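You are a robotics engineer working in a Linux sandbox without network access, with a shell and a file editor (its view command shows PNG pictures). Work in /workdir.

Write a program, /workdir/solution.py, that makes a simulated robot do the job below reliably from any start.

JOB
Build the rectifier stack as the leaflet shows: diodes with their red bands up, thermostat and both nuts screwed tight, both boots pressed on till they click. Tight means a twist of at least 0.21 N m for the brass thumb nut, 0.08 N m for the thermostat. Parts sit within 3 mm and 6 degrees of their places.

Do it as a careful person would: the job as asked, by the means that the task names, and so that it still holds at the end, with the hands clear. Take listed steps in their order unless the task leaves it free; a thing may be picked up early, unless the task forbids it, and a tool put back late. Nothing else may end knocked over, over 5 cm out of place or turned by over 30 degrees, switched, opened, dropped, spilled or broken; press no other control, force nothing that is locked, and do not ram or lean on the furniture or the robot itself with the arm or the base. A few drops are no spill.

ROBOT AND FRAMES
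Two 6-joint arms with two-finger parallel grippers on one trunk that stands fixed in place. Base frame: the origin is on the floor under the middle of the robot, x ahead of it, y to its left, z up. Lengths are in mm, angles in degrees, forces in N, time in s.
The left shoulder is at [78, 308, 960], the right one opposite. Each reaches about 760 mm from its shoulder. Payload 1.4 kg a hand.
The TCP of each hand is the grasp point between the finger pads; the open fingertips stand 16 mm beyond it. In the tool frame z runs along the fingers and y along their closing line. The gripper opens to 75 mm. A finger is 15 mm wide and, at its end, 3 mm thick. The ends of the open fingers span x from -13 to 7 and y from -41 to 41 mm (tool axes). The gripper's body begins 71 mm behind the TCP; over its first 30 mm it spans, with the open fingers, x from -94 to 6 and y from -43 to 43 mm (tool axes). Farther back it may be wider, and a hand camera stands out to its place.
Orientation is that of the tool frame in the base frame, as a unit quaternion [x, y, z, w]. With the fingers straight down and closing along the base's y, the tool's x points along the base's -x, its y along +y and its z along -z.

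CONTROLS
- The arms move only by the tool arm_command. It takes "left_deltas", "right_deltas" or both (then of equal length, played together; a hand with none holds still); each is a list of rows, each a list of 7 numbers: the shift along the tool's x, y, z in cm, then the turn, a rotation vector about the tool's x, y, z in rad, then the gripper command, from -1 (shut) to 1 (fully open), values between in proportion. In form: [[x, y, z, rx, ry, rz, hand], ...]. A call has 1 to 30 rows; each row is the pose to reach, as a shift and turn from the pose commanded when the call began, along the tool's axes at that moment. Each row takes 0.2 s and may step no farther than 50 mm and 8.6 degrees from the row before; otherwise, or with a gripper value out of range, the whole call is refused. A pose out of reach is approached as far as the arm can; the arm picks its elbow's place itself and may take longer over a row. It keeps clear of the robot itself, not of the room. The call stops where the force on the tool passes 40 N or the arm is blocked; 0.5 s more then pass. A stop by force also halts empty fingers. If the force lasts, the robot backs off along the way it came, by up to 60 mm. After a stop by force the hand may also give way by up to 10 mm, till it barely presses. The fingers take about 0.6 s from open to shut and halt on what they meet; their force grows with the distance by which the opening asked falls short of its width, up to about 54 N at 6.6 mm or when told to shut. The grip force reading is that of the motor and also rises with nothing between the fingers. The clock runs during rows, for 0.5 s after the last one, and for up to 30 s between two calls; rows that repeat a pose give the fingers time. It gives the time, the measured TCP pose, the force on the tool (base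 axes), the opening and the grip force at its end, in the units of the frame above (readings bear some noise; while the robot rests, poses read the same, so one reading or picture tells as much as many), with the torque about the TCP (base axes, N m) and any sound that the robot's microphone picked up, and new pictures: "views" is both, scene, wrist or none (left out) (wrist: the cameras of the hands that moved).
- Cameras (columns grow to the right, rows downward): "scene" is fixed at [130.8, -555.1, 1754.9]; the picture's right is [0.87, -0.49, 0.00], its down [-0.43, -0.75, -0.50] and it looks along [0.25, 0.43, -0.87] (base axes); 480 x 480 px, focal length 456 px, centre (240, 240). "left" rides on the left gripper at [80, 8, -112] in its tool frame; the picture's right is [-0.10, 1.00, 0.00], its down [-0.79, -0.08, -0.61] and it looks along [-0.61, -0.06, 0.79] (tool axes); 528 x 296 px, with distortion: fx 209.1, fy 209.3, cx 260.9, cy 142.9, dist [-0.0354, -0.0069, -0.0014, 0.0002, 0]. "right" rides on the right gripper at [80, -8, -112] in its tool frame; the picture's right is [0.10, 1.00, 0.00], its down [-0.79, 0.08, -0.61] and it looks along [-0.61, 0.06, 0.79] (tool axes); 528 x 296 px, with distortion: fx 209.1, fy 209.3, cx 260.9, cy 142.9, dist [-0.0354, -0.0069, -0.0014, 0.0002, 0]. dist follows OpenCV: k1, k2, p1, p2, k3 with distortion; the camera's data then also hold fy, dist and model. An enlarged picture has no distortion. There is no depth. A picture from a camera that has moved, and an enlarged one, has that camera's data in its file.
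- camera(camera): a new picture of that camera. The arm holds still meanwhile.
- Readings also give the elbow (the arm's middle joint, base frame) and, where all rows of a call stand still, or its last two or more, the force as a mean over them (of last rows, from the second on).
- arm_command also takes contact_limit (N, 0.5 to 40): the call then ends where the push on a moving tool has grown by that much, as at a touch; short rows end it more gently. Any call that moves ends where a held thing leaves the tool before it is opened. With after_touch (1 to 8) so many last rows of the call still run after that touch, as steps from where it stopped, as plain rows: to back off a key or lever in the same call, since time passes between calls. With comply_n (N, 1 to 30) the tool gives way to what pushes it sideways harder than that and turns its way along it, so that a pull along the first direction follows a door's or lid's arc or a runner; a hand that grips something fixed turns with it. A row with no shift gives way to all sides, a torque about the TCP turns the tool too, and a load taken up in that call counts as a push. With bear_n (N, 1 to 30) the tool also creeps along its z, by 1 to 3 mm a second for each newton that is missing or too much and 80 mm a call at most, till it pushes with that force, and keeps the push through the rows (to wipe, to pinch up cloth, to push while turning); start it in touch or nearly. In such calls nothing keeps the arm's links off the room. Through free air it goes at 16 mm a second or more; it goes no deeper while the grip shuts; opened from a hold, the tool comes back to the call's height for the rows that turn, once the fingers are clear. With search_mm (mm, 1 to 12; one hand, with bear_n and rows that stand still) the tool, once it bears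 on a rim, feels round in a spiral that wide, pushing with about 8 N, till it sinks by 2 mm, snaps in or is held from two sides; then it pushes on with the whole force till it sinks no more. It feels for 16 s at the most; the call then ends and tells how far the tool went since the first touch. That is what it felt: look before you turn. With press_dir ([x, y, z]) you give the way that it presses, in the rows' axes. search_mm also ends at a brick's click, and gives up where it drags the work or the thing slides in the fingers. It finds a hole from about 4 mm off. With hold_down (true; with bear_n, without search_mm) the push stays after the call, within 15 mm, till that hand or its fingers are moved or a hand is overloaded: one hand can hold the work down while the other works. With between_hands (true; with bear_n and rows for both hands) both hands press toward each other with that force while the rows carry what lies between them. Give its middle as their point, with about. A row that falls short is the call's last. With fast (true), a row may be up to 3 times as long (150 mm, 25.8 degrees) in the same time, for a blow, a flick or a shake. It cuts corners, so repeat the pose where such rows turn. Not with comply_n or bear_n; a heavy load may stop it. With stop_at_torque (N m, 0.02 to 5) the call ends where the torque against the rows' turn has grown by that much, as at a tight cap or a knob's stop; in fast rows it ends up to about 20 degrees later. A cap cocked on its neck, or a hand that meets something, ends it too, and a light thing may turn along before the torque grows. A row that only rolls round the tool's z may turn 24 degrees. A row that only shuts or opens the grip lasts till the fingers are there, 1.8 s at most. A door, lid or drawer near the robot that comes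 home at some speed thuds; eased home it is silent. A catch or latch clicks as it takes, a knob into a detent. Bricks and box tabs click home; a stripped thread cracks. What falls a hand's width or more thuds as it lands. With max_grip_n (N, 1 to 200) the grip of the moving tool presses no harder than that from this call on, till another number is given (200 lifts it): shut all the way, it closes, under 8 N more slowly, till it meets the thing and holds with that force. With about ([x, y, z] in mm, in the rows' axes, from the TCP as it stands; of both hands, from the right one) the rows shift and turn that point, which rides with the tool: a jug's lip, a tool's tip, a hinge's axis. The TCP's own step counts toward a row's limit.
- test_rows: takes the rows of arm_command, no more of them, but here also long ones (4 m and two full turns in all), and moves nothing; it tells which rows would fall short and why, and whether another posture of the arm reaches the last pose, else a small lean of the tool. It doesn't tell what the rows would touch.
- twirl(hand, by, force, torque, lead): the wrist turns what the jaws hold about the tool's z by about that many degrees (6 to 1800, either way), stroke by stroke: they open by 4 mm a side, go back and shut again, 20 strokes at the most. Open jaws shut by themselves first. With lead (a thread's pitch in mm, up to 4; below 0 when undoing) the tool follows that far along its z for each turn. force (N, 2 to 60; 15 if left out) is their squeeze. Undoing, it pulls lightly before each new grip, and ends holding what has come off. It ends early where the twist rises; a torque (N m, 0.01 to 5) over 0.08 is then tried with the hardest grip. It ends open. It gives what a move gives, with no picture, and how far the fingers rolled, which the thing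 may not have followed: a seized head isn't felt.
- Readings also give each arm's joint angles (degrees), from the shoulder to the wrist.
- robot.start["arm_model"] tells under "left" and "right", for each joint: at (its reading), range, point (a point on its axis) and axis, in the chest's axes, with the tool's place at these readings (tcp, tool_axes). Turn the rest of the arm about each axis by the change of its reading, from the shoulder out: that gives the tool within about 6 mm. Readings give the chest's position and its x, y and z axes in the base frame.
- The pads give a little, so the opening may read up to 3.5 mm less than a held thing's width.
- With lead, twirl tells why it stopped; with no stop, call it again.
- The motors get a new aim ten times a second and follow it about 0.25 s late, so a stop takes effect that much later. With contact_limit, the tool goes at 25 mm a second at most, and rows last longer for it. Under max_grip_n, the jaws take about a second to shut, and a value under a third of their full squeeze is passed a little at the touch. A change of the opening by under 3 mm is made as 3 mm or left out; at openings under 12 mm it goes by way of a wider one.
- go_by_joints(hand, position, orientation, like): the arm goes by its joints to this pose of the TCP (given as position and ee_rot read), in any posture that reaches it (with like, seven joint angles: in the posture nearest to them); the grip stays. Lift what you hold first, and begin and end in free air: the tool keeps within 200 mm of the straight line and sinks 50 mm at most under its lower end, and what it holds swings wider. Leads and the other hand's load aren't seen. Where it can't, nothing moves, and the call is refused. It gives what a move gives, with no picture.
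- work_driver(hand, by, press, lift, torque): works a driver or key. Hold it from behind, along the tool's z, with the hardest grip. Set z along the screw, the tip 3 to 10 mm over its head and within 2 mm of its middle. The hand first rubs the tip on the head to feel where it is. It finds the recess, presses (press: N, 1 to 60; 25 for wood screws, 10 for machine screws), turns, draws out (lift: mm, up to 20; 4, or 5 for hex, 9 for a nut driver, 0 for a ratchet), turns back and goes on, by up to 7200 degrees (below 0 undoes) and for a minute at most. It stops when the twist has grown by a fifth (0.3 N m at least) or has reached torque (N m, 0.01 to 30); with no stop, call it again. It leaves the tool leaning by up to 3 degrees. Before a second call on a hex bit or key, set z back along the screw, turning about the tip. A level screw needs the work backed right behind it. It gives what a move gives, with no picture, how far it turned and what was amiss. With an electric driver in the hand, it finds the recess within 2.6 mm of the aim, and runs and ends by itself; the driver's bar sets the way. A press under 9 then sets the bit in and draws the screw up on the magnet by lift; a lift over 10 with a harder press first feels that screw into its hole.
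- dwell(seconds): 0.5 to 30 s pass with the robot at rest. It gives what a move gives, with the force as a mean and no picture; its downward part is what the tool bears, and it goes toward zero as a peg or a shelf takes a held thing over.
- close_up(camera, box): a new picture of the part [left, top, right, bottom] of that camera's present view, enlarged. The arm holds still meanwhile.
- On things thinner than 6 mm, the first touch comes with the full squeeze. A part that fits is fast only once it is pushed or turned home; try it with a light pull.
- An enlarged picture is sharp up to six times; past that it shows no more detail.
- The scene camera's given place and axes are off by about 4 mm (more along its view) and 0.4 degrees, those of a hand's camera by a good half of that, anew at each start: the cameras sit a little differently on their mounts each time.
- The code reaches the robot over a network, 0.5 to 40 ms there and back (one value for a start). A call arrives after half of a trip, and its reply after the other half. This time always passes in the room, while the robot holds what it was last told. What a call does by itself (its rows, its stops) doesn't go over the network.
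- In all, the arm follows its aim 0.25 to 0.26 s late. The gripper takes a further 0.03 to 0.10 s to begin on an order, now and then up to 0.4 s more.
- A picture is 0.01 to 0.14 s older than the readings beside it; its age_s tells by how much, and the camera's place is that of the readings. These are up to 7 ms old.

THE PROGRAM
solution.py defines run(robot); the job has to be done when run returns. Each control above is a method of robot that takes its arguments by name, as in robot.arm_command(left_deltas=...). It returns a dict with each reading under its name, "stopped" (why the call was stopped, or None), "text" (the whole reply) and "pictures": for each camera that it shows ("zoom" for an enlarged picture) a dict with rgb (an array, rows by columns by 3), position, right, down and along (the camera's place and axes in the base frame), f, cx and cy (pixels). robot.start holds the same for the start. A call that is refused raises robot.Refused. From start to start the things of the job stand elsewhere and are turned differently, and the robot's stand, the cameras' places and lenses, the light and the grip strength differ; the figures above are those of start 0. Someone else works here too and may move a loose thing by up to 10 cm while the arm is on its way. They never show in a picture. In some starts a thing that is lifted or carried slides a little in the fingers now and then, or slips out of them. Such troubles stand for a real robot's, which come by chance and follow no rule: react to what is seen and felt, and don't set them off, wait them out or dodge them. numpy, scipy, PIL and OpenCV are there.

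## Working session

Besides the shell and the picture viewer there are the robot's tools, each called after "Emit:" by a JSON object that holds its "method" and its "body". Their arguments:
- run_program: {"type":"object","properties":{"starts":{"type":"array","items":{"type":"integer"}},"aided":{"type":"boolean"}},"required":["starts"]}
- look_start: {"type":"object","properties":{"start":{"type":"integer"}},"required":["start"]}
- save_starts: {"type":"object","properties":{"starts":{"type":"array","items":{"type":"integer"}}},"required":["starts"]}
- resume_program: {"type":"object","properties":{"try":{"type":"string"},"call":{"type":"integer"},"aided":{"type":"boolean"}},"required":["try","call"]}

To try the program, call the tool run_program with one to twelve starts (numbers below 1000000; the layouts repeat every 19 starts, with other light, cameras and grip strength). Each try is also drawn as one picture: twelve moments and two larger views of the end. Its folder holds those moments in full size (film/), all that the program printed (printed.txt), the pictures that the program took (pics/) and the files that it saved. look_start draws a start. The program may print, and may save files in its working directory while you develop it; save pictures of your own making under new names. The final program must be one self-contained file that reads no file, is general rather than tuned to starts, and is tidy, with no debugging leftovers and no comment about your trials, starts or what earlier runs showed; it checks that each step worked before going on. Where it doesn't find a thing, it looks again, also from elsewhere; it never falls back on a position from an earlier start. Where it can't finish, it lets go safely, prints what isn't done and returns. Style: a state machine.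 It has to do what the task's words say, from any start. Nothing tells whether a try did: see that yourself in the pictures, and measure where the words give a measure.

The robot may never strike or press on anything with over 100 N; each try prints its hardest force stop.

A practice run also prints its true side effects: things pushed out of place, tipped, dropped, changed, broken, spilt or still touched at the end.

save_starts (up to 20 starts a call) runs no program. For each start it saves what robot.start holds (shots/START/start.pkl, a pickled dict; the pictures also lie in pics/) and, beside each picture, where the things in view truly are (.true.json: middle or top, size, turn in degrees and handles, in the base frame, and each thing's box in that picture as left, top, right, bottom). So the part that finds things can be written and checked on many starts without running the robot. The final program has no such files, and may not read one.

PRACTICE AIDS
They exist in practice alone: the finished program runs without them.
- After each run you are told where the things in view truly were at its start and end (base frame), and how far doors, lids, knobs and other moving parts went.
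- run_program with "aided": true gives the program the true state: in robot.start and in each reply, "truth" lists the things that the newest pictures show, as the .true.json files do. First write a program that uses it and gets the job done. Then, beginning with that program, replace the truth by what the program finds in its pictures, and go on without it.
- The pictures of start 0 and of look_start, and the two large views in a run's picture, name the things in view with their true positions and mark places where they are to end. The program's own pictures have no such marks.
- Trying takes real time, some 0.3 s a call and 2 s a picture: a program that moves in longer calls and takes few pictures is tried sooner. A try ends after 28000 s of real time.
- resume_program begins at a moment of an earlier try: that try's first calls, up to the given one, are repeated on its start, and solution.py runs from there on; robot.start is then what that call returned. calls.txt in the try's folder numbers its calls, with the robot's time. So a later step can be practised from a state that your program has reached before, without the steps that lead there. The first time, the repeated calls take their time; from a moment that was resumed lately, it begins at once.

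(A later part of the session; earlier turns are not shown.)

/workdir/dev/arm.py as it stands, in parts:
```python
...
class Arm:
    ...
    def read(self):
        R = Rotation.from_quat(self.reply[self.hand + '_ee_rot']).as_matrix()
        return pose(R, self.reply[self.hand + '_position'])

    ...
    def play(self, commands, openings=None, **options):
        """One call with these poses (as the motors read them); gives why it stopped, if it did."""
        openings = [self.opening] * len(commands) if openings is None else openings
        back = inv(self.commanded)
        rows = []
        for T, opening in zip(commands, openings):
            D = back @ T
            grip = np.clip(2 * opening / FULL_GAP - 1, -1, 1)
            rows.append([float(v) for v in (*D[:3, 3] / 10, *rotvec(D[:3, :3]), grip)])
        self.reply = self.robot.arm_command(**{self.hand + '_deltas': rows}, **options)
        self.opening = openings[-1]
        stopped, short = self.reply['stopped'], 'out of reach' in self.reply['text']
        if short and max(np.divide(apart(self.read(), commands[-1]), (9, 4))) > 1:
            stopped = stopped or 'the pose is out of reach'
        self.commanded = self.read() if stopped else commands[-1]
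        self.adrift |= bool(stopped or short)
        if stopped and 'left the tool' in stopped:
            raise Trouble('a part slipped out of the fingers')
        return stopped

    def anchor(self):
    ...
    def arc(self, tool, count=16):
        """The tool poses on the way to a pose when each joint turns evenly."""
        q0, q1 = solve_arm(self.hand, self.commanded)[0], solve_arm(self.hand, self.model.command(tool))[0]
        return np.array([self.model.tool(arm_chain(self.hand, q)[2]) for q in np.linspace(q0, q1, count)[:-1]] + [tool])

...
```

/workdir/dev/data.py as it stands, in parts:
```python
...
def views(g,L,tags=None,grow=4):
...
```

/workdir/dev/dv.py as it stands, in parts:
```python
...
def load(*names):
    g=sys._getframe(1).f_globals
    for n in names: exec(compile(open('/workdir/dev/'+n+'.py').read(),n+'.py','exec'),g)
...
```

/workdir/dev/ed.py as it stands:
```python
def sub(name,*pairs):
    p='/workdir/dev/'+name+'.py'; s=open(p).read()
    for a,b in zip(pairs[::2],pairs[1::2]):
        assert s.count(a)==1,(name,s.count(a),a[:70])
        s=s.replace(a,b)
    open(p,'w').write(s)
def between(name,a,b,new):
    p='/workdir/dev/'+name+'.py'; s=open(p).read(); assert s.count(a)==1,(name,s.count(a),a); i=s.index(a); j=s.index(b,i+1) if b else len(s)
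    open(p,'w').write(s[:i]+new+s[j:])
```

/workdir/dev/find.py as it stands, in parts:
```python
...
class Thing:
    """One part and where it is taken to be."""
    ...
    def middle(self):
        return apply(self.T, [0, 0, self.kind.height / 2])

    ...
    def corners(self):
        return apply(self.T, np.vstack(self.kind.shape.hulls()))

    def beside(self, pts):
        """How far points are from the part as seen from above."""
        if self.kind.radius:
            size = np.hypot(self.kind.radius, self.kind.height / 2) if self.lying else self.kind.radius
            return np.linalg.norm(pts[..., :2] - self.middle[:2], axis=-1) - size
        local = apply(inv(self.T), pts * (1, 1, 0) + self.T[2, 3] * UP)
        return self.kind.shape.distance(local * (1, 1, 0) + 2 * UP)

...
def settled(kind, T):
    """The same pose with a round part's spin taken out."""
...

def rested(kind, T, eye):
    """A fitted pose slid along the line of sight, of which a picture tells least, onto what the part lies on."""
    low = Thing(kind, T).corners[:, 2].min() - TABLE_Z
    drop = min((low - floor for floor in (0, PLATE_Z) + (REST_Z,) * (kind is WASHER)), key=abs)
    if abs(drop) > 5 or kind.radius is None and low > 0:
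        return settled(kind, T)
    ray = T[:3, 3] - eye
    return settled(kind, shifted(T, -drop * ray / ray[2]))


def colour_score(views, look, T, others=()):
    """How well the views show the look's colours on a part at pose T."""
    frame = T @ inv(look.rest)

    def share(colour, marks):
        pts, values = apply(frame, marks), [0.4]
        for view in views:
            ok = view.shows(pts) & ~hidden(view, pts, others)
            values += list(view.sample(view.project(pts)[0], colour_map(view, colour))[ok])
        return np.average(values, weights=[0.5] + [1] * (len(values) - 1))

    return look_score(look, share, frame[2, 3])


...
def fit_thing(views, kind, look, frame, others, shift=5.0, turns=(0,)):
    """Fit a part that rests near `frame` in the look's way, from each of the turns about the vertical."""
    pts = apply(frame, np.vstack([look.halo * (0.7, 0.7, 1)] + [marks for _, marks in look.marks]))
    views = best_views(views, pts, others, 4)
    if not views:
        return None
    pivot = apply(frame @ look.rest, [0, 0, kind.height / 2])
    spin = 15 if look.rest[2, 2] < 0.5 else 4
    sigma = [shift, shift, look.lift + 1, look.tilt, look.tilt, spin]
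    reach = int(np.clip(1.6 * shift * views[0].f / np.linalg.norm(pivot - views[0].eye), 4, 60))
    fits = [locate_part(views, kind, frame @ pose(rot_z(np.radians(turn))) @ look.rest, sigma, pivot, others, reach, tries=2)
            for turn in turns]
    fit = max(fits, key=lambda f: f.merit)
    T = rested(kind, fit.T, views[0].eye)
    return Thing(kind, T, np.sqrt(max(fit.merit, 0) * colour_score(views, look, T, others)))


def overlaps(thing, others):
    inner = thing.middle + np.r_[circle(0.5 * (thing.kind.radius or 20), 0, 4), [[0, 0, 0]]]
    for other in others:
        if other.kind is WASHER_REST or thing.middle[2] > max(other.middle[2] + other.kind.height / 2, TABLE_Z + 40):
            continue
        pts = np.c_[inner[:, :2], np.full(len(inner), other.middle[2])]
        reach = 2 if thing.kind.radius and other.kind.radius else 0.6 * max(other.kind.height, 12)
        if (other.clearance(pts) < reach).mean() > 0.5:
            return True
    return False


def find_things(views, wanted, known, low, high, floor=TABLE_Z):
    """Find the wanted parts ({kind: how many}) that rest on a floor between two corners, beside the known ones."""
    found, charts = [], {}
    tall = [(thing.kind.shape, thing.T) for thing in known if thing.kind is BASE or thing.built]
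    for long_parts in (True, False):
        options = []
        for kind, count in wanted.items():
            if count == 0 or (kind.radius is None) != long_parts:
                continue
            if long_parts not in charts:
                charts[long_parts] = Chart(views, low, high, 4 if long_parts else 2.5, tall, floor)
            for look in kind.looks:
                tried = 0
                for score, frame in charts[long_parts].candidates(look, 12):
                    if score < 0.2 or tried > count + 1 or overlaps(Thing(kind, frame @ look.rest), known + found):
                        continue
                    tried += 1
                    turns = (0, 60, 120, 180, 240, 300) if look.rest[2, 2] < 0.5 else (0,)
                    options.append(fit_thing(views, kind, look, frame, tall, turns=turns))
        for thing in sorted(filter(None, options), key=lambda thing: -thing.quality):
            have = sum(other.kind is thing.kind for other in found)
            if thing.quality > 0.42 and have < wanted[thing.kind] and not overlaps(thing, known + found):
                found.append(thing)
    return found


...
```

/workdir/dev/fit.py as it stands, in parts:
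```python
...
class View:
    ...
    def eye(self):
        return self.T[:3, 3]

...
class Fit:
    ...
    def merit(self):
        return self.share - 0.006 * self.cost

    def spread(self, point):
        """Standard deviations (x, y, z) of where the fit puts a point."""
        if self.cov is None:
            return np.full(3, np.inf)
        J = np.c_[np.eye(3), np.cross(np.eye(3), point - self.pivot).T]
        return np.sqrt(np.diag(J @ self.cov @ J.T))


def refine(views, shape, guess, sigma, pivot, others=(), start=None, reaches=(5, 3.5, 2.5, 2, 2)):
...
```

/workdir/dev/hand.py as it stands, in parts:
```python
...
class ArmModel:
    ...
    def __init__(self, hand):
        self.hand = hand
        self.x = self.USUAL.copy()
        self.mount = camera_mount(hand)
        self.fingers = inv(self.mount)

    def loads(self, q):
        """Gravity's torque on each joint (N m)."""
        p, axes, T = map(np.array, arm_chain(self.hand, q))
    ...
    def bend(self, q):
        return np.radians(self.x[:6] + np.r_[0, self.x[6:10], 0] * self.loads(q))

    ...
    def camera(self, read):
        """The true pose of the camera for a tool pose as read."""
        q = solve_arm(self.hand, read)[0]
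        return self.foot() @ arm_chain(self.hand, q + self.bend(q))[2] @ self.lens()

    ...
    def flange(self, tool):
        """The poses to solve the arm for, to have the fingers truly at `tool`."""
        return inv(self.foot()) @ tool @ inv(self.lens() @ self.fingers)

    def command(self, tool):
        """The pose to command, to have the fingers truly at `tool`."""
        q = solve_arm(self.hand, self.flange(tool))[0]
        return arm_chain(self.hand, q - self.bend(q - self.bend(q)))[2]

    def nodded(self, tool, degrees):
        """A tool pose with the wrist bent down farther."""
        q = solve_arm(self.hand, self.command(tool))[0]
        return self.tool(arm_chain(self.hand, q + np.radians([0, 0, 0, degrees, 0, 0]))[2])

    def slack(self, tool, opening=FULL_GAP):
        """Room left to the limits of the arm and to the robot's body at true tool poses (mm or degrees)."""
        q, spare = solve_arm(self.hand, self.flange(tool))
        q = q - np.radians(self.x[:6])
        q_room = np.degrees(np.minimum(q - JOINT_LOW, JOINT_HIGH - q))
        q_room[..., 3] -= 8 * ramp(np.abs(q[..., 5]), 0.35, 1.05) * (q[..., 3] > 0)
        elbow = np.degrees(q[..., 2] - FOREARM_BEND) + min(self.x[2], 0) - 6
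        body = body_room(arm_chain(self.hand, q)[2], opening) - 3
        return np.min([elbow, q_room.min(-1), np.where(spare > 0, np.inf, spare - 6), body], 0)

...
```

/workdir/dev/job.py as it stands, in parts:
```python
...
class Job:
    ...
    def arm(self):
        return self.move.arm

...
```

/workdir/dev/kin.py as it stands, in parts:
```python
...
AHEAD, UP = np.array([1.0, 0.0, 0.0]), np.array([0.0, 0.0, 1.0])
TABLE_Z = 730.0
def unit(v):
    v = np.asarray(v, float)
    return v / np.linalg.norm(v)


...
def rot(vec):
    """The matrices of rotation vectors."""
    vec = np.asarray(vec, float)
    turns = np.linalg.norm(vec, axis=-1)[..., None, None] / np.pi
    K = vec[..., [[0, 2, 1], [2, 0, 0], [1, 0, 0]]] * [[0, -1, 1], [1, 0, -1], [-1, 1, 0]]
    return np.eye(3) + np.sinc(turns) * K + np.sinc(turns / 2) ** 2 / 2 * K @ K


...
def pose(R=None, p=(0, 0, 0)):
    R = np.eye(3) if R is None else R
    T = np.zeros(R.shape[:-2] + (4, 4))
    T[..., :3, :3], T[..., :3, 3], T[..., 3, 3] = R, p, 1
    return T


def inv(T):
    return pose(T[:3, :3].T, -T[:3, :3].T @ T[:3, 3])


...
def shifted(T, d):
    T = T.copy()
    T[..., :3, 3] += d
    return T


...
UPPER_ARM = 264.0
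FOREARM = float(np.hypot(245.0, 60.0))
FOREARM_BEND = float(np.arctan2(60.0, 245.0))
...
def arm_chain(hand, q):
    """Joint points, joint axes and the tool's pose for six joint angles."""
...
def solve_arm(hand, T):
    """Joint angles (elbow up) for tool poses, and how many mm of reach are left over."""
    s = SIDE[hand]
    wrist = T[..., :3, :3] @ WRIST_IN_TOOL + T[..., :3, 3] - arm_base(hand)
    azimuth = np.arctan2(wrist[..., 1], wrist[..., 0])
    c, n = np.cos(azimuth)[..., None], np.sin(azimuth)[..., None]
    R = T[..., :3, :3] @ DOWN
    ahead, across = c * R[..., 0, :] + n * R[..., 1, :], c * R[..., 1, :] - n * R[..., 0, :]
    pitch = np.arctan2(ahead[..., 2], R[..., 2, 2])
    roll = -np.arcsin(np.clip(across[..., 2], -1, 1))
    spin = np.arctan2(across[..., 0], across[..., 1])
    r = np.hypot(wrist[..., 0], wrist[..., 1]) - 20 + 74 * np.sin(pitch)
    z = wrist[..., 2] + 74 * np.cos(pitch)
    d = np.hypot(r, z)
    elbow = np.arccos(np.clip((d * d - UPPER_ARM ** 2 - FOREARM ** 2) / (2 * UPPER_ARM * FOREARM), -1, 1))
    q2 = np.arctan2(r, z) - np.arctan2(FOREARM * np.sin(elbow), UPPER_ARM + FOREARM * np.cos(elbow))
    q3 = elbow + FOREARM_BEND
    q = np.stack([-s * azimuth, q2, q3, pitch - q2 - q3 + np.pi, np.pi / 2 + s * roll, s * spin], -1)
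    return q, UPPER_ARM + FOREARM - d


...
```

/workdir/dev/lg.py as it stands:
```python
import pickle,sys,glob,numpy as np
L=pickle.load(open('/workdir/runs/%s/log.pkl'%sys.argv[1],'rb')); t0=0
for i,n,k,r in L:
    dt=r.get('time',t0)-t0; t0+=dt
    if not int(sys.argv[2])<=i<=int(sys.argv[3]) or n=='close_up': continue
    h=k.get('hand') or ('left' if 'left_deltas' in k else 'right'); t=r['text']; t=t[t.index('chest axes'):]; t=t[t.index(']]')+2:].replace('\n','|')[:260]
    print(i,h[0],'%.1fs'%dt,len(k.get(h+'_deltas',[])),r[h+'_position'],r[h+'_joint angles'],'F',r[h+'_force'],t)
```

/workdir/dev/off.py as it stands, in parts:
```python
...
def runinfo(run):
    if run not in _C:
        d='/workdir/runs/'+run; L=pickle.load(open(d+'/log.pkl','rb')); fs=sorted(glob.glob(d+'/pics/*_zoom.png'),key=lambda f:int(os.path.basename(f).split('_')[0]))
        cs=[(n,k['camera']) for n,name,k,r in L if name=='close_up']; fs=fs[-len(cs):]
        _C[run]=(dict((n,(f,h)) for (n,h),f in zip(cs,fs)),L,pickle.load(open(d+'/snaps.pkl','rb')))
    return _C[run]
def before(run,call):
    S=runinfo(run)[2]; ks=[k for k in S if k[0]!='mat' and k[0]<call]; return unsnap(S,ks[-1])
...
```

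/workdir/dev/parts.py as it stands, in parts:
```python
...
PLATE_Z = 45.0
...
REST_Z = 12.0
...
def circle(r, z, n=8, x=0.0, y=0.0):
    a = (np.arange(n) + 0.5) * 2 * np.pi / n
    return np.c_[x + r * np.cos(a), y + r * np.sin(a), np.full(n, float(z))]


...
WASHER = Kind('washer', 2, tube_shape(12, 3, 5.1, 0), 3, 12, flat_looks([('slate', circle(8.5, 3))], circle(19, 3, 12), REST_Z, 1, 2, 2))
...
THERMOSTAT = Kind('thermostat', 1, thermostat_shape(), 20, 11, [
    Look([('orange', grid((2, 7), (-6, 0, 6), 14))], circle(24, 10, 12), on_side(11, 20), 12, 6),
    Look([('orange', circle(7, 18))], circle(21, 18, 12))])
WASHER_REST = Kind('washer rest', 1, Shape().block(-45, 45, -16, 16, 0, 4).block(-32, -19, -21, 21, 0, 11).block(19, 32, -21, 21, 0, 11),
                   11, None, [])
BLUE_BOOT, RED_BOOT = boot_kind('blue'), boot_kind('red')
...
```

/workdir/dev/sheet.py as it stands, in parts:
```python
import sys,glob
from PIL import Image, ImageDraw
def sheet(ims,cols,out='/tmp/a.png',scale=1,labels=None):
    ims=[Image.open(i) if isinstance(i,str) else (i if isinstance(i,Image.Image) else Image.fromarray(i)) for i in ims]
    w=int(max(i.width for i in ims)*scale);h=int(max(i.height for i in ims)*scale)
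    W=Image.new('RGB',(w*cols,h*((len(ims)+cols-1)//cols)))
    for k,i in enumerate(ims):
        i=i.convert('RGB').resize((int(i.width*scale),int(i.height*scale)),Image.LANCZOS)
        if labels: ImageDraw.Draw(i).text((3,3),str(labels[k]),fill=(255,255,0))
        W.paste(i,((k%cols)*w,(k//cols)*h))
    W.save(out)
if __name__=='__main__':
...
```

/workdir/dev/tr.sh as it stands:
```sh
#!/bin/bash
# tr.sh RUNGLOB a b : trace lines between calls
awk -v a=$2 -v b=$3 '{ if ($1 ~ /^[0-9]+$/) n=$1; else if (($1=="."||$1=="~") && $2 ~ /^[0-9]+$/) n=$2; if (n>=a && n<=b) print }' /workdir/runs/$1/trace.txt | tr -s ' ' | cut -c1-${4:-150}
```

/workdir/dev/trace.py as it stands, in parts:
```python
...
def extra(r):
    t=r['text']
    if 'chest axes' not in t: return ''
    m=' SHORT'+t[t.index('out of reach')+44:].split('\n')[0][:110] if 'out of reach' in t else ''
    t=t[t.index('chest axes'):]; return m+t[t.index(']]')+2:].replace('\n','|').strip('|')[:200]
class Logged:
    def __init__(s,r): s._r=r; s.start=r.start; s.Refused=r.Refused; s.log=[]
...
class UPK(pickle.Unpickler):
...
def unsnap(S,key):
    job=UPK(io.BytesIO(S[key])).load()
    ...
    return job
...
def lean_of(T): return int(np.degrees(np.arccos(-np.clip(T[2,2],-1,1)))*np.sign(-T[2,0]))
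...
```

```bash
cd /workdir/dev; python3 lg.py 037_start110 476 490 | cut -c1-330; python3 lg.py 036_start98 330 338 | cut -c1-200; python3 - <<'E'
exec(open('/workdir/dev/off.py').read())
for run in('037_start110','036_start98','037_start113','033_start79'):
    j=before(run,300)
    print(run,[a.model.x[:10].round(2).tolist() for a in j.arms][0])
E
```

```text
477 l 2.7s 11 [529.4, 346.5, 936.0] [-5.2, 47.2, 0.0, 47.3, 73.0, 90.7, -1.9] F [-3.0, -0.3, -1.3] |stops so far: 1, the hardest at 40 N
479 l 14.6s 13 [718.8, 278.0, 811.3] [7.3, 75.9, 0.0, 32.0, 29.2, 119.2, 30.0] F [-8.7, 1.0, 0.4] |stops so far: 1, the hardest at 40 N
481 l 13.2s 1 [726.1, 277.1, 798.7] [7.0, 78.8, 0.0, 29.6, 27.1, 117.4, 26.7] F [6.2, -1.5, -0.5] |stops so far: 2, the hardest at 40 N|stopped in row 1 (left hand): the force on the tool passed its limit at 40 N (the readings are from after the stop); the commanded pose is now the measured one
482 l 1.1s 3 [728.2, 277.5, 802.5] [7.0, 78.6, 0.0, 29.5, 26.8, 117.5, 26.7] F [-11.5, 1.7, 0.7] |stops so far: 2, the hardest at 40 N
483 l 1.5s 7 [717.0, 278.4, 791.4] [7.0, 78.9, 0.0, 29.6, 29.8, 117.4, 26.6] F [-7.5, 0.9, -1.2] |stops so far: 3, the hardest at 40 N|stopped in row 4 (left hand): the force on the tool passed its limit at 40 N (the readings are from after the stop); the commanded pose is now the measured one
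484 l 0.7s 0 [715.7, 278.4, 789.2] [7.1, 79.0, 0.0, 29.9, 29.7, 117.5, 26.6] F [6.8, -0.5, -1.4] |stops so far: 3, the hardest at 40 N
486 l 1.5s 16 [706.0, 271.5, 807.8] [7.5, 76.4, 0.0, 29.6, 34.8, 116.2, 25.4] F [-9.3, 2.0, 1.1] |stops so far: 4, the hardest at 40 N|stopped in row 5 (left hand): the force on the tool passed its limit at 40 N (the readings are from after the stop); the commanded pose is now the measured one
487 l 1.2s 3 [702.0, 272.2, 797.8] [7.6, 77.2, 0.0, 29.6, 35.3, 116.4, 25.8] F [8.4, -1.9, -1.9] |stops so far: 5, the hardest at 40 N|stopped in row 3 (left hand): the force on the tool passed its limit at 40 N (the readings are from after the stop); the commanded pose is now the measured one
488 l 1.4s 7 [695.6, 273.5, 804.7] [7.5, 76.2, 0.0, 29.4, 38.1, 116.4, 25.8] F [8.0, -0.8, -2.9] |stops so far: 6, the hardest at 40 N|stopped in row 5 (left hand): the force on the tool passed its limit at 40 N (the readings are from after the stop); the commanded pose is now the measured one
489 l 0.7s 0 [694.5, 274.1, 804.1] [7.5, 75.6, 0.0, 30.7, 37.5, 116.4, 25.7] F [5.9, -1.2, -0.1] |stops so far: 6, the hardest at 40 N
330 l 4.9s 16 [522.2, 38.0, 865.7] [26.9, 60.6, 0.0, 39.1, 69.0, 68.1, -64.3] F [0.3, -0.2, -0.1] |stopped in row 9 (left hand): the held thing left the tool; the commanded pose is now the measured on
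331 l 1.5s 3 [522.4, 37.9, 865.6] [26.9, 60.5, 0.0, 39.2, 68.9, 68.1, -64.4] F [-2.0, 0.4, -1.0] 
332 l 2.0s 7 [537.5, 31.0, 910.6] [26.8, 65.2, 0.0, 20.3, 78.6, 68.1, -64.5] F [-3.9, 0.6, -1.2] 
333 l 0.8s 0 [540.0, 29.8, 903.5] [26.8, 66.7, 0.0, 19.0, 78.5, 68.1, -64.4] F [-20.4, 11.5, -8.4] 
335 l 4.0s 13 [363.8, -2.9, 935.7] [44.6, 37.6, 0.0, 63.7, 69.3, 89.9, 2.3] F [3.1, -2.6, 1.3] 
337 l 2.9s 11 [469.0, 176.3, 930.8] [16.7, 37.5, 0.0, 65.0, 68.5, 90.2, 2.4] F [2.8, -0.8, 0.1] 
037_start110 [-0.23, 0.34, 0.55, 4.81, -0.57, 1.2, 0.07, 0.03, 0.24, 1.13]
036_start98 [-0.41, 0.33, 0.06, 2.15, -0.74, -2.41, 0.02, 0.06, 0.29, 0.65]
037_start113 [0.07, -0.11, 0.35, 0.08, 0.42, -0.05, 0.04, 0.0, 0.39, 0.51]
033_start79 [-0.57, -0.37, 0.22, 1.62, -0.61, -2.65, 0.05, 0.18, 0.27, 0.51]
```

```bash
cd /workdir/dev; python3 - <<'E'
exec(open('/workdir/dev/off.py').read())
P,L,S=runinfo('037_start110')
prev=None
for n,name,k,r in L:
    if name=='arm_command' and 'left_deltas' in k and (478<n<490 or 539<n<544 or 553<n<558 or 650<n<660):
        T0=pose(Rotation.from_quat(prev['left_ee_rot']).as_matrix(),prev['left_position'])
        qs=[np.degrees(solve_arm('left',T0@pose(rot(np.array(row[3:6])),np.array(row[:3])*10))[0]) for row in k['left_deltas']]
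        print(n,'from',np.degrees(solve_arm('left',T0)[0])[1:4].round(1),'q3 cmd',[round(q[2]) for q in qs][:9],'->',np.array(r['left_joint angles'])[[1,3,4]],(r['stopped'] or '')[:18],r['left_elbow'])
    if 'left_position' in r and name!='close_up': prev=r
E
python3 - <<'E'
import pickle
s=pickle.load(open('/workdir/shots/19/start.pkl','rb'))
for j in s['arm_model']['left']['joints'] if 'joints' in s['arm_model']['left'] else s['arm_model']['left'].items(): print(str(j)[:200])
E
```

```text
479 from [47.3 47.2 73.1] q3 cmd [47, 47, 45, 44, 43, 41, 40, 38, 37] -> [75.9 32.  29.2]  [334.1, 265.2, 1023.9]
481 from [75.8 32.3 28.9] q3 cmd [29] -> [78.8 29.6 27.1] stopped in row 1 ( [337.0, 266.1, 1010.9]
482 from [78.5 30.2 26.7] q3 cmd [30, 30, 30] -> [78.6 29.5 26.8]  [336.8, 266.1, 1012.0]
483 from [78.5 29.6 26.7] q3 cmd [29, 29, 28, 26, 25, 23, 21] -> [78.9 29.6 29.8] stopped in row 4 ( [337.0, 265.9, 1011.0]
486 from [78.9 30.  29.7] q3 cmd [29, 28, 28, 29, 32, 34, 36, 38, 39] -> [76.4 29.6 34.8] stopped in row 5 ( [334.2, 263.9, 1021.9]
487 from [76.6 29.1 35.2] q3 cmd [29, 29, 29] -> [77.2 29.6 35.3] stopped in row 3 ( [335.0, 263.0, 1018.1]
488 from [77.1 29.9 35.1] q3 cmd [29, 28, 27, 25, 22, 19, 14] -> [76.2 29.4 38.1] stopped in row 5 ( [334.0, 264.0, 1023.0]
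541 from [74.8 34.4 29.9] q3 cmd [34, 34, 33, 32, 31, 31, 30] -> [80.8 29.6 25.9] stopped in row 7 ( [339.1, 267.9, 1002.1]
542 from [80.6 30.  25.7] q3 cmd [30, 30, 30] -> [80.5 30.  25.5]  [338.0, 267.8, 1003.9]
543 from [80.4 30.3 25.3] q3 cmd [30, 30, 30, 29, 28, 28, 27] -> [79.3 29.8 29. ] stopped in row 5 ( [338.1, 267.9, 1008.8]
555 from [75.9 29.7 35.1] q3 cmd [30, 30, 32, 34, 35, 37, 38, 40, 42] -> [76.3 30.7 35.6] stopped in row 1 ( [334.0, 264.1, 1022.1]
556 from [76.5 30.2 36. ] q3 cmd [30, 30, 30] -> [76.7 29.4 35.7]  [334.8, 263.8, 1021.2]
557 from [76.7 29.5 35.7] q3 cmd [29, 28, 27, 25, 22, 18, 16] -> [76.1 29.8 38.4] stopped in row 4 ( [333.8, 263.7, 1022.8]
651 from [75.  33.3 37.3] q3 cmd [33, 32, 31, 30, 29, 27, 25, 24] -> [80.9 30.2 33. ] stopped in row 8 ( [340.0, 278.9, 1001.9]
652 from [81.  30.1 33.1] q3 cmd [30, 30, 30] -> [80.4 30.2 34.1]  [339.9, 279.0, 1004.1]
653 from [80.3 30.4 34. ] q3 cmd [30, 30, 29, 29, 28, 27, 26] -> [78.  29.8 38. ] stopped in row 7 ( [337.1, 279.0, 1015.0]
656 from [77.9 29.7 38.1] q3 cmd [28, 27, 28, 29, 31, 33, 35, 36, 37] -> [77.3 29.7 41.7] stopped in row 4 ( [337.1, 278.0, 1017.9]
657 from [77.2 29.9 41.6] q3 cmd [30, 30, 30] -> [75.6 32.7 39.7]  [334.9, 279.0, 1026.3]
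658 from [75.7 32.5 39.9] q3 cmd [32, 31, 30, 29, 27, 25, 24] -> [73.4 30.2 46.1] stopped in row 7 ( [331.9, 278.0, 1034.9]
('at', [-23.12, 5.46, 0.0, 103.11, 71.3, 90.48, -22.9])
('range', [[-148.0, 173.0], [-88.0, 118.0], [0.0, 0.0], [2.0, 175.0], [-88.0, 88.0], [2.0, 178.0], [-118.0, 118.0]])
('point', [[60.0, 300.0, -40.9], [78.4, 307.8, 0.0], [78.4, 307.8, 0.0], [101.5, 317.7, 262.8], [332.7, 416.4, 241.7], [369.1, 432.0, 167.8], [332.8, 416.8, 132.4]])
('axis', [[0.0, 0.0, -1.0], [-0.3927, 0.9197, 0.0], [0.0, 0.0, 0.0], [-0.3927, 0.9197, 0.0], [-0.3927, 0.9197, 0.0], [0.9197, 0.3927, 0.0023], [0.0011, -0.0085, 1.0]])
('slides', [False, False, False, False, False, False, False])
('tcp', [288.6, 417.7, 1.4])
('tool_axes', [[-1.0, -0.0039, 0.0011], [-0.0039, 1.0, 0.0085], [-0.0011, 0.0085, -1.0]])
```

Emit:
{"method": "save_starts", "body": {"starts": [110,98]}}

```text
shots/110: start.pkl, pics/000_scene.true.json, pics/000_right.true.json, pics/000_left.true.json
shots/98: start.pkl, pics/000_scene.true.json, pics/000_right.true.json, pics/000_left.true.json
```

```bash
cd /workdir/dev; python3 - <<'E'
import pickle,glob
for f in sorted(glob.glob('/workdir/shots/*/start.pkl')):
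    s=pickle.load(open(f,'rb'))
    n=f.split('/')[-2]
    if n in('110','98','19','0'): print(n,s['arm_model']['left']['range'][3],s['arm_model']['right']['range'][3],s['chest position'], [k for k in s if not k.startswith(('left','right'))])
E
python3 lg.py 037_start110 660 668 | cut -c1-170; python3 lg.py 037_start113 583 587 | cut -c1-170;python3 lg.py 033_start84 529 533 | cut -c1-170; ls /workdir/runs/037_start110 | grep -v '^o'
```

```text
0 [2.0, 175.0] [2.0, 175.0] [-0.1, 0.1, 960.1] ['stopped', 'text', 'time', 'chest position', 'chest axes', 'pictures', 'arm_model']
110 [2.0, 175.0] [2.0, 175.0] [-0.1, 0.1, 960.0] ['stopped', 'text', 'time', 'chest position', 'chest axes', 'pictures', 'arm_model']
19 [2.0, 175.0] [2.0, 175.0] [-0.0, 0.1, 960.0] ['stopped', 'text', 'time', 'chest position', 'chest axes', 'pictures', 'arm_model']
98 [2.0, 175.0] [2.0, 175.0] [0.1, 0.1, 960.1] ['stopped', 'text', 'time', 'chest position', 'chest axes', 'pictures', 'arm_model']
661 l 4.3s 18 [496.5, 125.3, 935.1] [22.0, 46.8, 0.0, 48.2, 72.6, 90.0, -1.8] F [4.7, -1.9, 1.1] |stops so far: 14, the hardest at 40 N
663 l 2.8s 11 [529.4, 351.7, 936.3] [-5.8, 47.2, 0.0, 47.3, 72.9, 90.9, -1.7] F [-3.8, 0.1, -1.4] |stops so far: 14, the hardest at 40 N
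665 l 11.8s 13 [746.6, 280.3, 814.1] [7.3, 79.9, 0.0, 28.0, 20.8, 120.1, 24.8] F [-9.9, 0.1, 1.7] |stops so far: 14, the hardest at 40 N
668 l 5.6s 15 [490.4, 121.9, 915.1] [22.6, 52.1, 0.0, 43.3, 77.1, 90.2, -0.3] F [4.6, -0.7, 0.7] |stops so far: 14, the hardest at 40 N
583 l 0.9s 2 [712.6, 455.0, 765.5] [-8.6, 83.3, 0.0, 27.8, 29.0, 122.4, 63.0] F [-8.3, -1.4, 1.9] 
584 l 1.4s 3 [711.5, 455.8, 766.5] [-8.6, 83.6, 0.0, 26.8, 30.0, 122.8, 62.8] F [-5.2, -1.1, 4.0] 
585 l 1.9s 7 [700.6, 452.7, 778.7] [-8.8, 82.0, 0.0, 25.4, 36.5, 121.4, 62.5] F [3.6, -0.2, -6.0] 
587 l 8.0s 30 [432.9, 260.2, 804.8] [-9.5, 24.6, 0.0, 130.8, -7.3, 47.9, -19.5] F [2.6, 0.5, -4.5] 
529 l 1.0s 2 [681.1, 435.6, 768.7] [-11.0, 78.2, 0.0, 30.9, 43.2, 109.3, 78.9] F [-5.2, 0.0, 0.0] 
530 l 1.3s 3 [680.7, 435.7, 770.1] [-11.0, 78.0, 0.0, 31.1, 43.4, 109.5, 78.9] F [4.3, 1.4, 3.9] 
531 l 1.9s 7 [673.8, 433.7, 789.8] [-10.9, 78.2, 0.0, 25.3, 51.2, 109.5, 78.7] F [-6.1, -0.7, -3.8] 
533 l 5.0s 20 [398.8, 543.9, 798.3] [-43.1, 31.0, 0.0, 112.5, 10.1, 73.7, 8.9] F [-0.1, 0.6, -2.9] 
calls.txt
film
film.png
log.pkl
pics
printed.txt
snaps.pkl
solution.py
trace.txt
```

```bash
cd /workdir/dev; ./tr.sh '037*110' 398 413 170; ./tr.sh '037*110' 456 480 170 | grep -v '~'
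```

```text
 ~ 398 look_at_base 0.92/0.92 n127 d [0.21 -0.26 0.73] r [0.05 -0.11 -0.03]
 ~ 398 verify 0.88/0.90 n219 d [0.64 -0.93 -0.05] r [-0.07 -0.06 0.03]
 CHECK 0.88 0.79 [0.52 -1.0 -0.05] 0.04 0.09
398 CHOOSE_PART 
398 PLAN upper heat sink
 move drag left lean 47 w 8.2 cost 18.1 from [776 188 726] r 725 to [672 248 726]
398 INSPECT upper heat sink
 . 399 r follow_route z 999.2 lag [-0.36 -0.52 -0.80] [-0.10 0.20 -0.10] F [0 -1 0] tq 0.02 gap 59.5 stops so far: 1, the hardest at 40 N
 . anchor 400 was [-1.3 0.22 -0.03] now [0.40 -0.10 0.40] stops so far: 1, the hardest at 40 N
 . 401 l follow_route z 782.4 lag [-0.08 -0.65 -1.3] [-0.00 0.20 0.10] F [-2 0 -1] tq 0.04 gap 18.1 stops so far: 1, the hardest at 40 N
 ~ 402 look_at 0.70/0.75 n726 d [3.5 7.3 1.1] r [0.86 -0.20 0.46]
402 GRASP upper heat sink
 . 403 l grasp z 754.4 lag [-1.3 -0.48 -2.5] [0.00 0.30 -0.10] F [6 -1 -1] tq -0.02 gap 18.1 stops so far: 1, the hardest at 40 N
 . 404 l grasp z 754.0 lag [1.5 -0.79 1.7] [-0.00 -0.30 -0.20] F [3 -2 1] tq 0.00 gap 18.1 stops so far: 1, the hardest at 40 N
 . 405 l grip z 753.1 lag [0.87 -0.79 0.72] [-0.10 -0.20 -0.20] F [2 -1 -1] tq 0.01 gap 18.1 stops so far: 1, the hardest at 40 N
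 . 406 l rise z 788.4 lag [-0.42 -0.25 -2.1] [-0.10 0.10 -0.20] F [-4 0 0] tq -0.04 gap 18.1 stops so far: 1, the hardest at 40 N
406 PLAN upper heat sink
 move drag left lean 45 w 8.2 cost 21.5 from [772 196 730] r 719 to [668 256 730]
406 INSPECT upper heat sink
 . 407 l follow_route z 792.9 lag [2.9 -0.13 4.3] [0.10 -1.1 0.10] F [-8 0 1] tq 0.04 gap 18.1 stops so far: 1, the hardest at 40 N
 ~ 408 look_at 0.12/0.15 n709 d [0.72 -2.2 -3.3] r [-0.94 -2.7 -0.16]
408 SEARCH upper heat sink
 . 410 l follow_route z 929.8 lag [0.69 1.00 -0.18] [0.20 -0.10 0.30] F [5 -2 2] tq 0.03 gap 0.80 stops so far: 1, the hardest at 40 N
 . 412 l follow_route z 928.8 lag [-0.94 0.06 -1.2] [-0.20 0.10 -0.10] F [4 0 1] tq 0.02 gap 0.80 stops so far: 1, the hardest at 40 N
413 SURVEY 
 . 456 r swing z 999.1 lag [-0.06 1.1 -0.90] [-0.00 -0.10 0.10] F [2 -3 2] tq -0.04 gap 0.00 stops so far: 1, the hardest at 40 N
 found lowerh[335,-73]0.00 locato[335,-73]0.84 lowerb[335,-73]0.58 diode[335,-73]0.78 sleeve[431,-60]0.78 thermo[342,-125]0.71 diode[388,-65]0.64 diode[283,-80]0.64 sleev
 cpu 11.7
456 SITE_BASE 
 base [335 -73 730] 7.7 None
456 CHOOSE_PART 
456 PLAN upper heat sink
 move drag left lean 44 w 8.2 cost 16.8 from [765 195 732] r 712 to [661 255 732]
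 cpu 9.8
456 INSPECT upper heat sink
 . anchor 457 was [0.39 -0.48 0.17] now [-0.10 0.00 -0.10] stops so far: 1, the hardest at 40 N
 . 458 l follow_route z 786.1 lag [-3.4 0.04 -5.8] [0.20 0.90 0.10] F [1 -1 -1] tq 0.05 gap 17.8 stops so far: 1, the hardest at 40 N
459 SEARCH upper heat sink
 . 461 l follow_route z 928.5 lag [0.68 0.64 -1.4] [0.00 -0.20 0.20] F [5 -2 2] tq 0.01 gap 0.00 stops so far: 1, the hardest at 40 N
 . 463 l follow_route z 930.1 lag [0.61 -0.58 0.11] [-0.10 -0.20 -0.00] F [-3 1 -1] tq -0.03 gap 0.00 stops so far: 1, the hardest at 40 N
 at [768 184 733] 0.50
464 PLAN upper heat sink
 move drag left lean 46 w 8.2 cost 18.8 from [768 184 733] r 717 to [681 234 733]
 cpu 10.6
464 INSPECT upper heat sink
 . 465 l follow_route z 793.8 lag [-1.1 -0.34 0.41] [-0.20 0.30 -0.20] F [4 -1 0] tq -0.02 gap 18.1 stops so far: 1, the hardest at 40 N
466 SEARCH upper heat sink
 . 468 l follow_route z 929.1 lag [0.54 0.45 -0.93] [0.10 0.10 0.40] F [4 -2 1] tq 0.00 gap 0.00 stops so far: 1, the hardest at 40 N
 . 470 l follow_route z 930.6 lag [0.19 0.56 0.65] [-0.10 -0.30 -0.10] F [-4 0 -1] tq -0.01 gap 0.00 stops so far: 1, the hardest at 40 N
 at [759 192 733] 0.51
471 PLAN upper heat sink
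 move drag left lean 44 w 8.2 cost 17.7 from [759 192 733] r 707 to [672 242 733]
 cpu 10.0
471 INSPECT upper heat sink
 . 472 l follow_route z 794.4 lag [0.61 -0.78 1.1] [0.10 -0.10 -0.20] F [2 0 1] tq -0.04 gap 18.1 stops so far: 1, the hardest at 40 N
473 SEARCH upper heat sink
 . 475 l follow_route z 929.1 lag [0.85 -0.13 -1.0] [0.20 0.20 0.10] F [8 -3 2] tq 0.01 gap 0.00 stops so far: 1, the hardest at 40 N
 . 477 l follow_route z 930.3 lag [0.38 0.43 0.32] [-0.30 -0.20 -0.40] F [-3 0 -1] tq 0.01 gap 0.00 stops so far: 1, the hardest at 40 N
 at [768 194 731] 0.53
478 PLAN upper heat sink
 move drag left lean 45 w 8.2 cost 21.0 from [768 194 731] r 716 to [664 254 731]
 cpu 10.6
478 INSPECT upper heat sink
 . 479 l follow_route z 791.4 lag [0.47 -0.34 0.13] [-0.10 -0.00 0.00] F [-9 1 0] tq -0.03 gap 18.1 stops so far: 1, the hardest at 40 N
480 PLAN upper heat sink
 move drag left lean 47 w 8.2 cost 18.7 from [778 189 732] r 726 to [674 249 732]
 cpu 11.2
480 INSPECT upper heat sink
```

```bash
cd /workdir/dev; cat /tmp/dry.txt | cut -c1-260 | head -60
```

```text
0 clear diod | clear coll | tow-1[-200, -25] | at [378, 49] -57 c0 | the:rR42 bR-30 | lowbar:rL30 bL10 | loc:rL45w11 bL10 | uppheasin:dL34 bL49 | nut:missing | bluboo:bL-29 | redboo:bL-29 69s
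1 tow-1[-20, -125] | at [331, 114] 148 c2 | the:rL12 bL50 | sle:bR55 | loc:bL-14 | uppheasin:rL31w57 bL10 | nut:missing | bluboo:bL-29 | redboo:bL-30 48s
2 tow-1[-40, 125] | at [341, 4] -21 c0 | the:bR49 | loc:rR40w11 bR10 | uppheasin:dL52w8 rL18w57 bL10 | nut:missing | bluboo:rL50 bL10 | redboo:rL25 bR50 73s
3 clear coll | clear nut | tow+1[-200, -75] | at [395, -1] -124 c1 | the:bR-24 | loc:rL50w11 bL10 | uppheasin:dL42w8 dL36w8 rL24w57 bL10 | nut:missing | bluboo:bL-29 | redboo:bL-19 72s
4 tow+1[-120, -125] | at [331, 131] 150 c2 | the:rL-21 bL-30 | uppbar:rR23 bL10 | uppheasin:FAIL(r738) | nut:missing | bluboo:rL5 bL-30 | redboo:rL20 bL-30 95s
5 at [342, -158] -171 c3 | the:rR31w27 bL-30 | lowbar:bL29 | uppheasin:rL36w57 bR10 | nut:missing | bluboo:rR-14w23 bR50 | redboo:rL-10 bL-30 81s
6 clear coll | clear slee | clear ther | clear diod | tow+1[-180, 0] | tow-1[-200, -100] | at [330, 89] 80 c1 | the:rR10 bR-30 | sle:FAIL(r720) | lowbar:dL25w30 dL20w30 dL20w30 dL15w30 bL5 | loc:rL45w11 bL10 | uppheasin:dL49w8 dL43w8 dL40w8 dL40w8 dL34w8 rL23w
7 clear diod | clear ther | tow-1[-140, -100] | at [415, -6] -55 c2 | the:bL-30 | lowbar:rL34 bR10 | loc:rL46w11 bR10 | uppheasin:dL49w8 rL36w57 bL10 | nut:missing | bluboo:rL30 bR-30 | redboo:rL-4 bL-30 123s
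8 clear coll | clear ther | tow-1[-200, -25] | at [372, 98] -49 c1 | the:bL-30 | loc:rL39w11 bL10 | uppheasin:rL37w57 bL10 | nut:bR45w28 | nut:missing | bluboo:bL-35 | redboo:bL-29 70s
9 clear diod | tow-1[-140, -75] | tow+1[-80, -25] | at [384, 30] -72 c0 | the:bR-21 | loc:rL38w11 bL10 | uppbar:rR20 bL14 | uppheasin:dL34 bL29 | nut:missing | bluboo:bL49 | redboo:bL49 67s
10 clear nut | clear diod | tow-1[-200, -100] | at [342, 135] -42 c1 | the:rL10 bL50 | lowbar:bL0 | loc:bL40 | uppbar:bR45 | uppheasin:rL40w57 bL10 | nut:missing | bluboo:bL51 | redboo:bL50 57s
11 clear coll | clear slee | tow+1[-200, -50] | tow+1[-40, -25] | at [353, 34] 140 c0 | the:rR32 bR-35 | lowbar:bL30 | loc:rL40w11 bL10 | uppheasin:FAIL(r697) | collar:missing | nut:missing | bluboo:bL-28 | redboo:bL50 80s
12 tow+1[-60, 50] | at [345, -66] 10 c0 | the:bR-31 | uppbar:bR52 | uppheasin:rL20w57 bL14 | collar:missing | nut:missing | bluboo:bL50 | redboo:bR-30 42s
13 clear slee | tow+1[-140, -125] | at [391, 41] -111 c1 | the:rL10 bL-30 | lowbar:dL23w30 rL40 bL4 | loc:bL45 | uppbar:dR44 dR39 FAIL(r694) | uppheasin:dL46w8 rL26w57 bL10 | col:FAIL(r741) | nut:missing | bluboo:bL45 | redboo:bL50 99s
14 clear nut | clear nut | tow+1[-200, -100] | at [358, -11] -121 c0 | the:FAIL(r697) | loc:rL35w11 bL10 | uppheasin:bL49 | nut:missing | bluboo:bL50 | redboo:bL-35 44s
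15 clear diod | tow+1[0, 125] | at [338, -68] 7 c1 | the:bR48 | loc:rR25w11 bR10 | uppheasin:dL45w8 bL44 | nut:missing | bluboo:rL49 bR10 | redboo:bL50 43s
16 tow+1[-100, 75] | at [326, -36] 44 c0 | the:bR50 | loc:rR35w11 bR10 | uppbar:rR14 bR10 | uppheasin:dL42w8 rL29w57 bL10 | col:FAIL(r423) | nut:missing | bluboo:rL9 bR50 | redboo:bL-34 86s
17 tow-1[-180, 25] | tow-1[-80, 25] | at [340, -40] 44 c0 | the:rR46w27 bR-30 | loc:rL35w11 bL10 | uppheasin:dL43w8 rL11w57 bR10 | col:rR45 bL10 | nut:missing | bluboo:rL9 bR50 | redboo:bR49 98s
18 clear coll | clear slee | tow+1[-100, -100] | at [443, -5] -104 c2 | the:bR-25 | lowbar:bL9 | loc:rL35w11 bR14 | uppheasin:dL36w8 rL35w57 bR10 | nut:missing | bluboo:bL-25 | redboo:bR49 70s
```

```bash
cd /workdir/dev; python3 - <<'E'
import re
p='/workdir/dev/trace.py'; s=open(p).read()
s=s.replace("    t=t[t.index('chest axes'):]; return m+t[t.index(']]')+2:].replace('\\n','|').strip('|')[:200]","    t=t[t.index('chest axes'):]; return m+'|'.join(l for l in t[t.index(']]')+2:].split('\\n') if l and not l.startswith('stops so far'))[:200]")
open(p,'w').write(s)
E
grep -n "stops so far" trace.py | head -2; ./sum.sh '03[367]*' | grep -E "==|heat sink" | cut -c1-250
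```

```text
13:    t=t[t.index('chest axes'):]; return m+'|'.join(l for l in t[t.index(']]')+2:].split('\n') if l and not l.startswith('stops so far'))[:200]
== 033_start77
  526 upper heat sink: 465rel taps6
== 033_start79
  1105 upper heat sink: 609dra 623rel 639INSPx 639rel 652rel !the upper heat sink does not go on 811RECOV 825SEARC !the upper heat sink does not go on 968RECOV taps73
   red boot: !the upper heat sink does not go on
== 033_start83
== 033_start84
   upper heat sink: 525rel !the lower heat sink is not where it was 570RECOV 580INSPx 580rel !the upper heat sink does not go on 726RECOV !the upper heat sink does not go on 864RECOV !the upper heat sink does not go on 1002RECOV !the upper heat sink 
== 036_start102
== 036_start103
  424 upper heat sink: 385rel
== 036_start96
  425 upper heat sink: 383rel
== 036_start98
  414 lower bar: !the lower bar is caught 261RECOV !the lower heat sink is not where it was 267RECOV !the lower heat sink is not where it was 272RECOV !the lower bar did not come up 286RECOV 288SEARC 295SEARC !the lower heat sink is not where it was 
  778 upper heat sink: 719dra 734rel
== 037_start105
== 037_start110
   upper heat sink: 398dra 406GRASx 406dra 408SEARC 413SURVE 456dra 459SEARC 464dra 466SEARC 471dra 473SEARC 478dra 480INSPx 480dra 481follo:the force on the tool !stopped in row 1 (left hand): the force on the tool passed its limit a 481RECOV 483ris
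== 037_start111
  466 upper heat sink: 412dra 427rel
== 037_start113
  622 upper heat sink: 577rel
```

```bash
cd /workdir/dev; python3 - <<'E'
exec(open('/workdir/dev/off.py').read())
import collections
for d in sorted(glob.glob('/workdir/runs/03[367]_*')):
    S=pickle.load(open(d+'/snaps.pkl','rb')); ks=[k for k in S if k[0]!='mat']; out=[]
    T=open(d+'/trace.txt').read().split('\n')
    for i,k in enumerate(ks):
        if k[1]=='ALIGN' and ks[i-1][1]=='CARRY':
            j=unsnap(S,k)
            if j.part.kind in(THERMOSTAT,BLUE_BOOT,RED_BOOT):
                e=next((x for x in ks[i:] if x[1] not in('ALIGN','INSERT')),ks[-1])
                n=sum(1 for l in T if l.split()[:1]==['.'] and len(l.split())>3 and l.split()[3]=='insert' and k[0]<=int(l.split()[1])<=e[0])
                out.append('%s lean%d taps%d %s'%(j.part.kind.name[:3],lean_of(j.arm.tool),n,e[1][:3]))
    print(d[-12:],'; '.join(out))
E
```

```text
Traceback (most recent call last):
  File "<stdin>", line 8, in <module>
  File "sol", line 2729, in unsnap
  File "sol", line 2719, in persistent_load
  File "<string>", line 1, in <module>
IndexError: list index out of range
```

```bash
cd /workdir/dev; python3 - <<'E'
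exec(open('/workdir/dev/off.py').read())
UPK.persistent_load=lambda s,n: eval(n,G) if not n.startswith('GRIPS') else None
for d in sorted(glob.glob('/workdir/runs/03[367]_*')):
    S=pickle.load(open(d+'/snaps.pkl','rb')); ks=[k for k in S if k[0]!='mat']; out=[]
    T=open(d+'/trace.txt').read().split('\n')
    for i,k in enumerate(ks):
        if k[1]=='ALIGN' and ks[i-1][1]=='CARRY':
            j=unsnap(S,k)
            if j.part.kind in(THERMOSTAT,BLUE_BOOT,RED_BOOT):
                e=next((x for x in ks[i:] if x[1] not in('ALIGN','INSERT')),ks[-1])
                n=sum(1 for l in T if l.split()[:1]==['.'] and len(l.split())>3 and l.split()[3]=='insert' and k[0]<=int(l.split()[1])<=e[0])
                out.append('%s lean%d taps%d %s'%(j.part.kind.name[:3],lean_of(j.arm.tool),n,e[1][:3]))
    print(d[-12:],'; '.join(out))
E
```

```text
/033_start77 the lean15 taps1 LOW
/033_start79 the lean66 taps1 LOW; blu lean57 taps1 LOW; red lean64 taps1 LOW
/033_start83 the lean58 taps7 LOW
/033_start84 the lean-37 taps1 LOW
036_start102 the lean58 taps3 LOW
036_start103 the lean60 taps4 LOW
/036_start96 the lean-37 taps1 LOW
/036_start98 the lean60 taps1 LOW
037_start105 the lean61 taps24 REC; the lean61 taps19 LOW
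037_start110 the lean-44 taps1 LOW
037_start111 the lean-39 taps1 LOW
037_start113 the lean62 taps24 REC; the lean62 taps18 LOW; blu lean64 taps1 LOW; red lean-39 taps1 LOW
```

```bash
cd /workdir/dev; cp job.py job_v3.py; python3 - <<'E'
exec(open('ed.py').read())
between('find','def rested(','def colour_score','''def rested(kind, T, eye):
    """A fitted pose put onto what the part lies on, and how far above that the camera has it.

    A picture tells least of a small part's distance, so a steep line of sight takes up most of the difference.
    """
    low = Thing(kind, T).corners[:, 2].min() - TABLE_Z
    rise = min((low - floor for floor in (0, PLATE_Z) + (REST_Z,) * (kind is WASHER)), key=abs)
    if abs(rise) > 5 or kind.radius is None and low > 0:
        return settled(kind, T), 0.0
    ray = unit(T[:3, 3] - eye)
    slide = -rise * ray[2] * ray * bool(kind.radius)
    return settled(kind, shifted(T, slide - (rise + slide[2]) * UP)), rise + slide[2]


''')
sub('find',"    T = rested(kind, fit.T, views[0].eye)\n","    T = rested(kind, fit.T, views[0].eye)[0]\n")
between('find','def overlaps(','def find_things','''def overlaps(thing, others):
    inner = thing.middle + np.r_[circle(0.5 * (thing.kind.radius or 20), 0, 4), [[0, 0, 0]]]
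    return any((other.beside(inner) < 2).mean() > 0.5 for other in others
               if other.kind is not WASHER_REST and thing.middle[2] < max(other.middle[2] + other.kind.height / 2, TABLE_Z + 40))


''')
sub('fit','''    def spread(self, point):
        """Standard deviations (x, y, z) of where the fit puts a point."""
        if self.cov is None:
            return np.full(3, np.inf)
        J = np.c_[np.eye(3), np.cross(np.eye(3), point - self.pivot).T]
        return np.sqrt(np.diag(J @ self.cov @ J.T))

''','','''        return self.share - 0.006 * self.cost

''','''        return self.share - 0.006 * self.cost

''')
sub('hand','''        self.fingers = inv(self.mount)

''','''        self.fingers = inv(self.mount)
        self.least_elbow = np.radians(32)

''','''        """The pose to command, to have the fingers truly at `tool`."""
        q = solve_arm(self.hand, self.flange(tool))[0]
        return arm_chain(self.hand, q - self.bend(q - self.bend(q)))[2]
''','''        """The pose to command, to have the fingers truly at `tool`; short of it where the elbow would get too straight."""
        q = solve_arm(self.hand, self.flange(tool))[0]
        q = q - self.bend(q - self.bend(q))
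        return arm_chain(self.hand, q + max(self.least_elbow - q[2], 0) * np.array([0, -0.5, 1, -0.5, 0, 0]))[2]
''','''        elbow = np.degrees(q[..., 2] - FOREARM_BEND) + min(self.x[2], 0) - 6
''','''        elbow = 1.5 * np.degrees(q[..., 2] - self.least_elbow) + 2
''','''np.where(spare > 0, np.inf, spare - 6), body], 0)''','''body], 0)''','''        q, spare = solve_arm(self.hand, self.flange(tool))
        q = q - np.radians(self.x[:6])
''','''        q = solve_arm(self.hand, self.flange(tool)) - np.radians(self.x[:6])
''')
import re
for n in 'kin hand arm plan job calviews'.split():
    p=n+'.py'; s=open(p).read()
    s=s.replace("solve_arm(self.hand, read)[0]","solve_arm(self.hand, read)").replace("solve_arm(self.hand, self.flange(tool))[0]","solve_arm(self.hand, self.flange(tool))").replace("solve_arm(self.hand, self.command(tool))[0]","solve_arm(self.hand, self.command(tool))").replace("solve_arm(self.hand, self.commanded)[0]","solve_arm(self.hand, self.commanded)").replace("solve_arm(self.hand, self.model.command(tool))[0]","solve_arm(self.hand, self.model.command(tool))")
    open(p,'w').write(s)
sub('kin','''"""Joint angles (elbow up) for tool poses, and how many mm of reach are left over."""''','''"""Joint angles (elbow up) for tool poses; the elbow is straight for those out of reach."""''',
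'''    q = np.stack([-s * azimuth, q2, q3, pitch - q2 - q3 + np.pi, np.pi / 2 + s * roll, s * spin], -1)
    return q, UPPER_ARM + FOREARM - d
''','''    return np.stack([-s * azimuth, q2, q3, pitch - q2 - q3 + np.pi, np.pi / 2 + s * roll, s * spin], -1)
''')
sub('arm','''        self.adrift |= bool(stopped or short)
''','''        self.adrift |= bool(stopped or short)
        if stopped and 'force' in stopped:
            elbow = solve_arm(self.hand, self.commanded)[2]
            self.model.least_elbow += np.radians(1.5) * (elbow < self.model.least_elbow + np.radians(2))
''')
E
grep -n "solve_arm" kin.py hand.py arm.py plan.py job.py; sed -n '/^class Fit/,/^def refine/p' fit.py
```

```text
kin.py:116:def solve_arm(hand, T):
hand.py:101:        q = solve_arm(self.hand, read)
hand.py:113:        q = solve_arm(self.hand, self.flange(tool))
hand.py:119:        q = solve_arm(self.hand, self.command(tool))
hand.py:124:        q = solve_arm(self.hand, self.flange(tool)) - np.radians(self.x[:6])
hand.py:133:        q = solve_arm(self.hand, read)
arm.py:65:            elbow = solve_arm(self.hand, self.commanded)[2]
arm.py:112:        q0, q1 = solve_arm(self.hand, self.commanded), solve_arm(self.hand, self.model.command(tool))
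class Fit:
    """A fitted pose, the share of edge points that agree with it, and its spread."""

    def __init__(self, T, share=0.0, count=0, cov=None, pivot=None, cost=0.0):
        self.T, self.share, self.count, self.cov, self.pivot, self.cost = T, share, count, cov, pivot, cost

    @property
    def merit(self):
        return self.share - 0.006 * self.cost


def refine(views, shape, guess, sigma, pivot, others=(), start=None, reaches=(5, 3.5, 2.5, 2, 2)):
```

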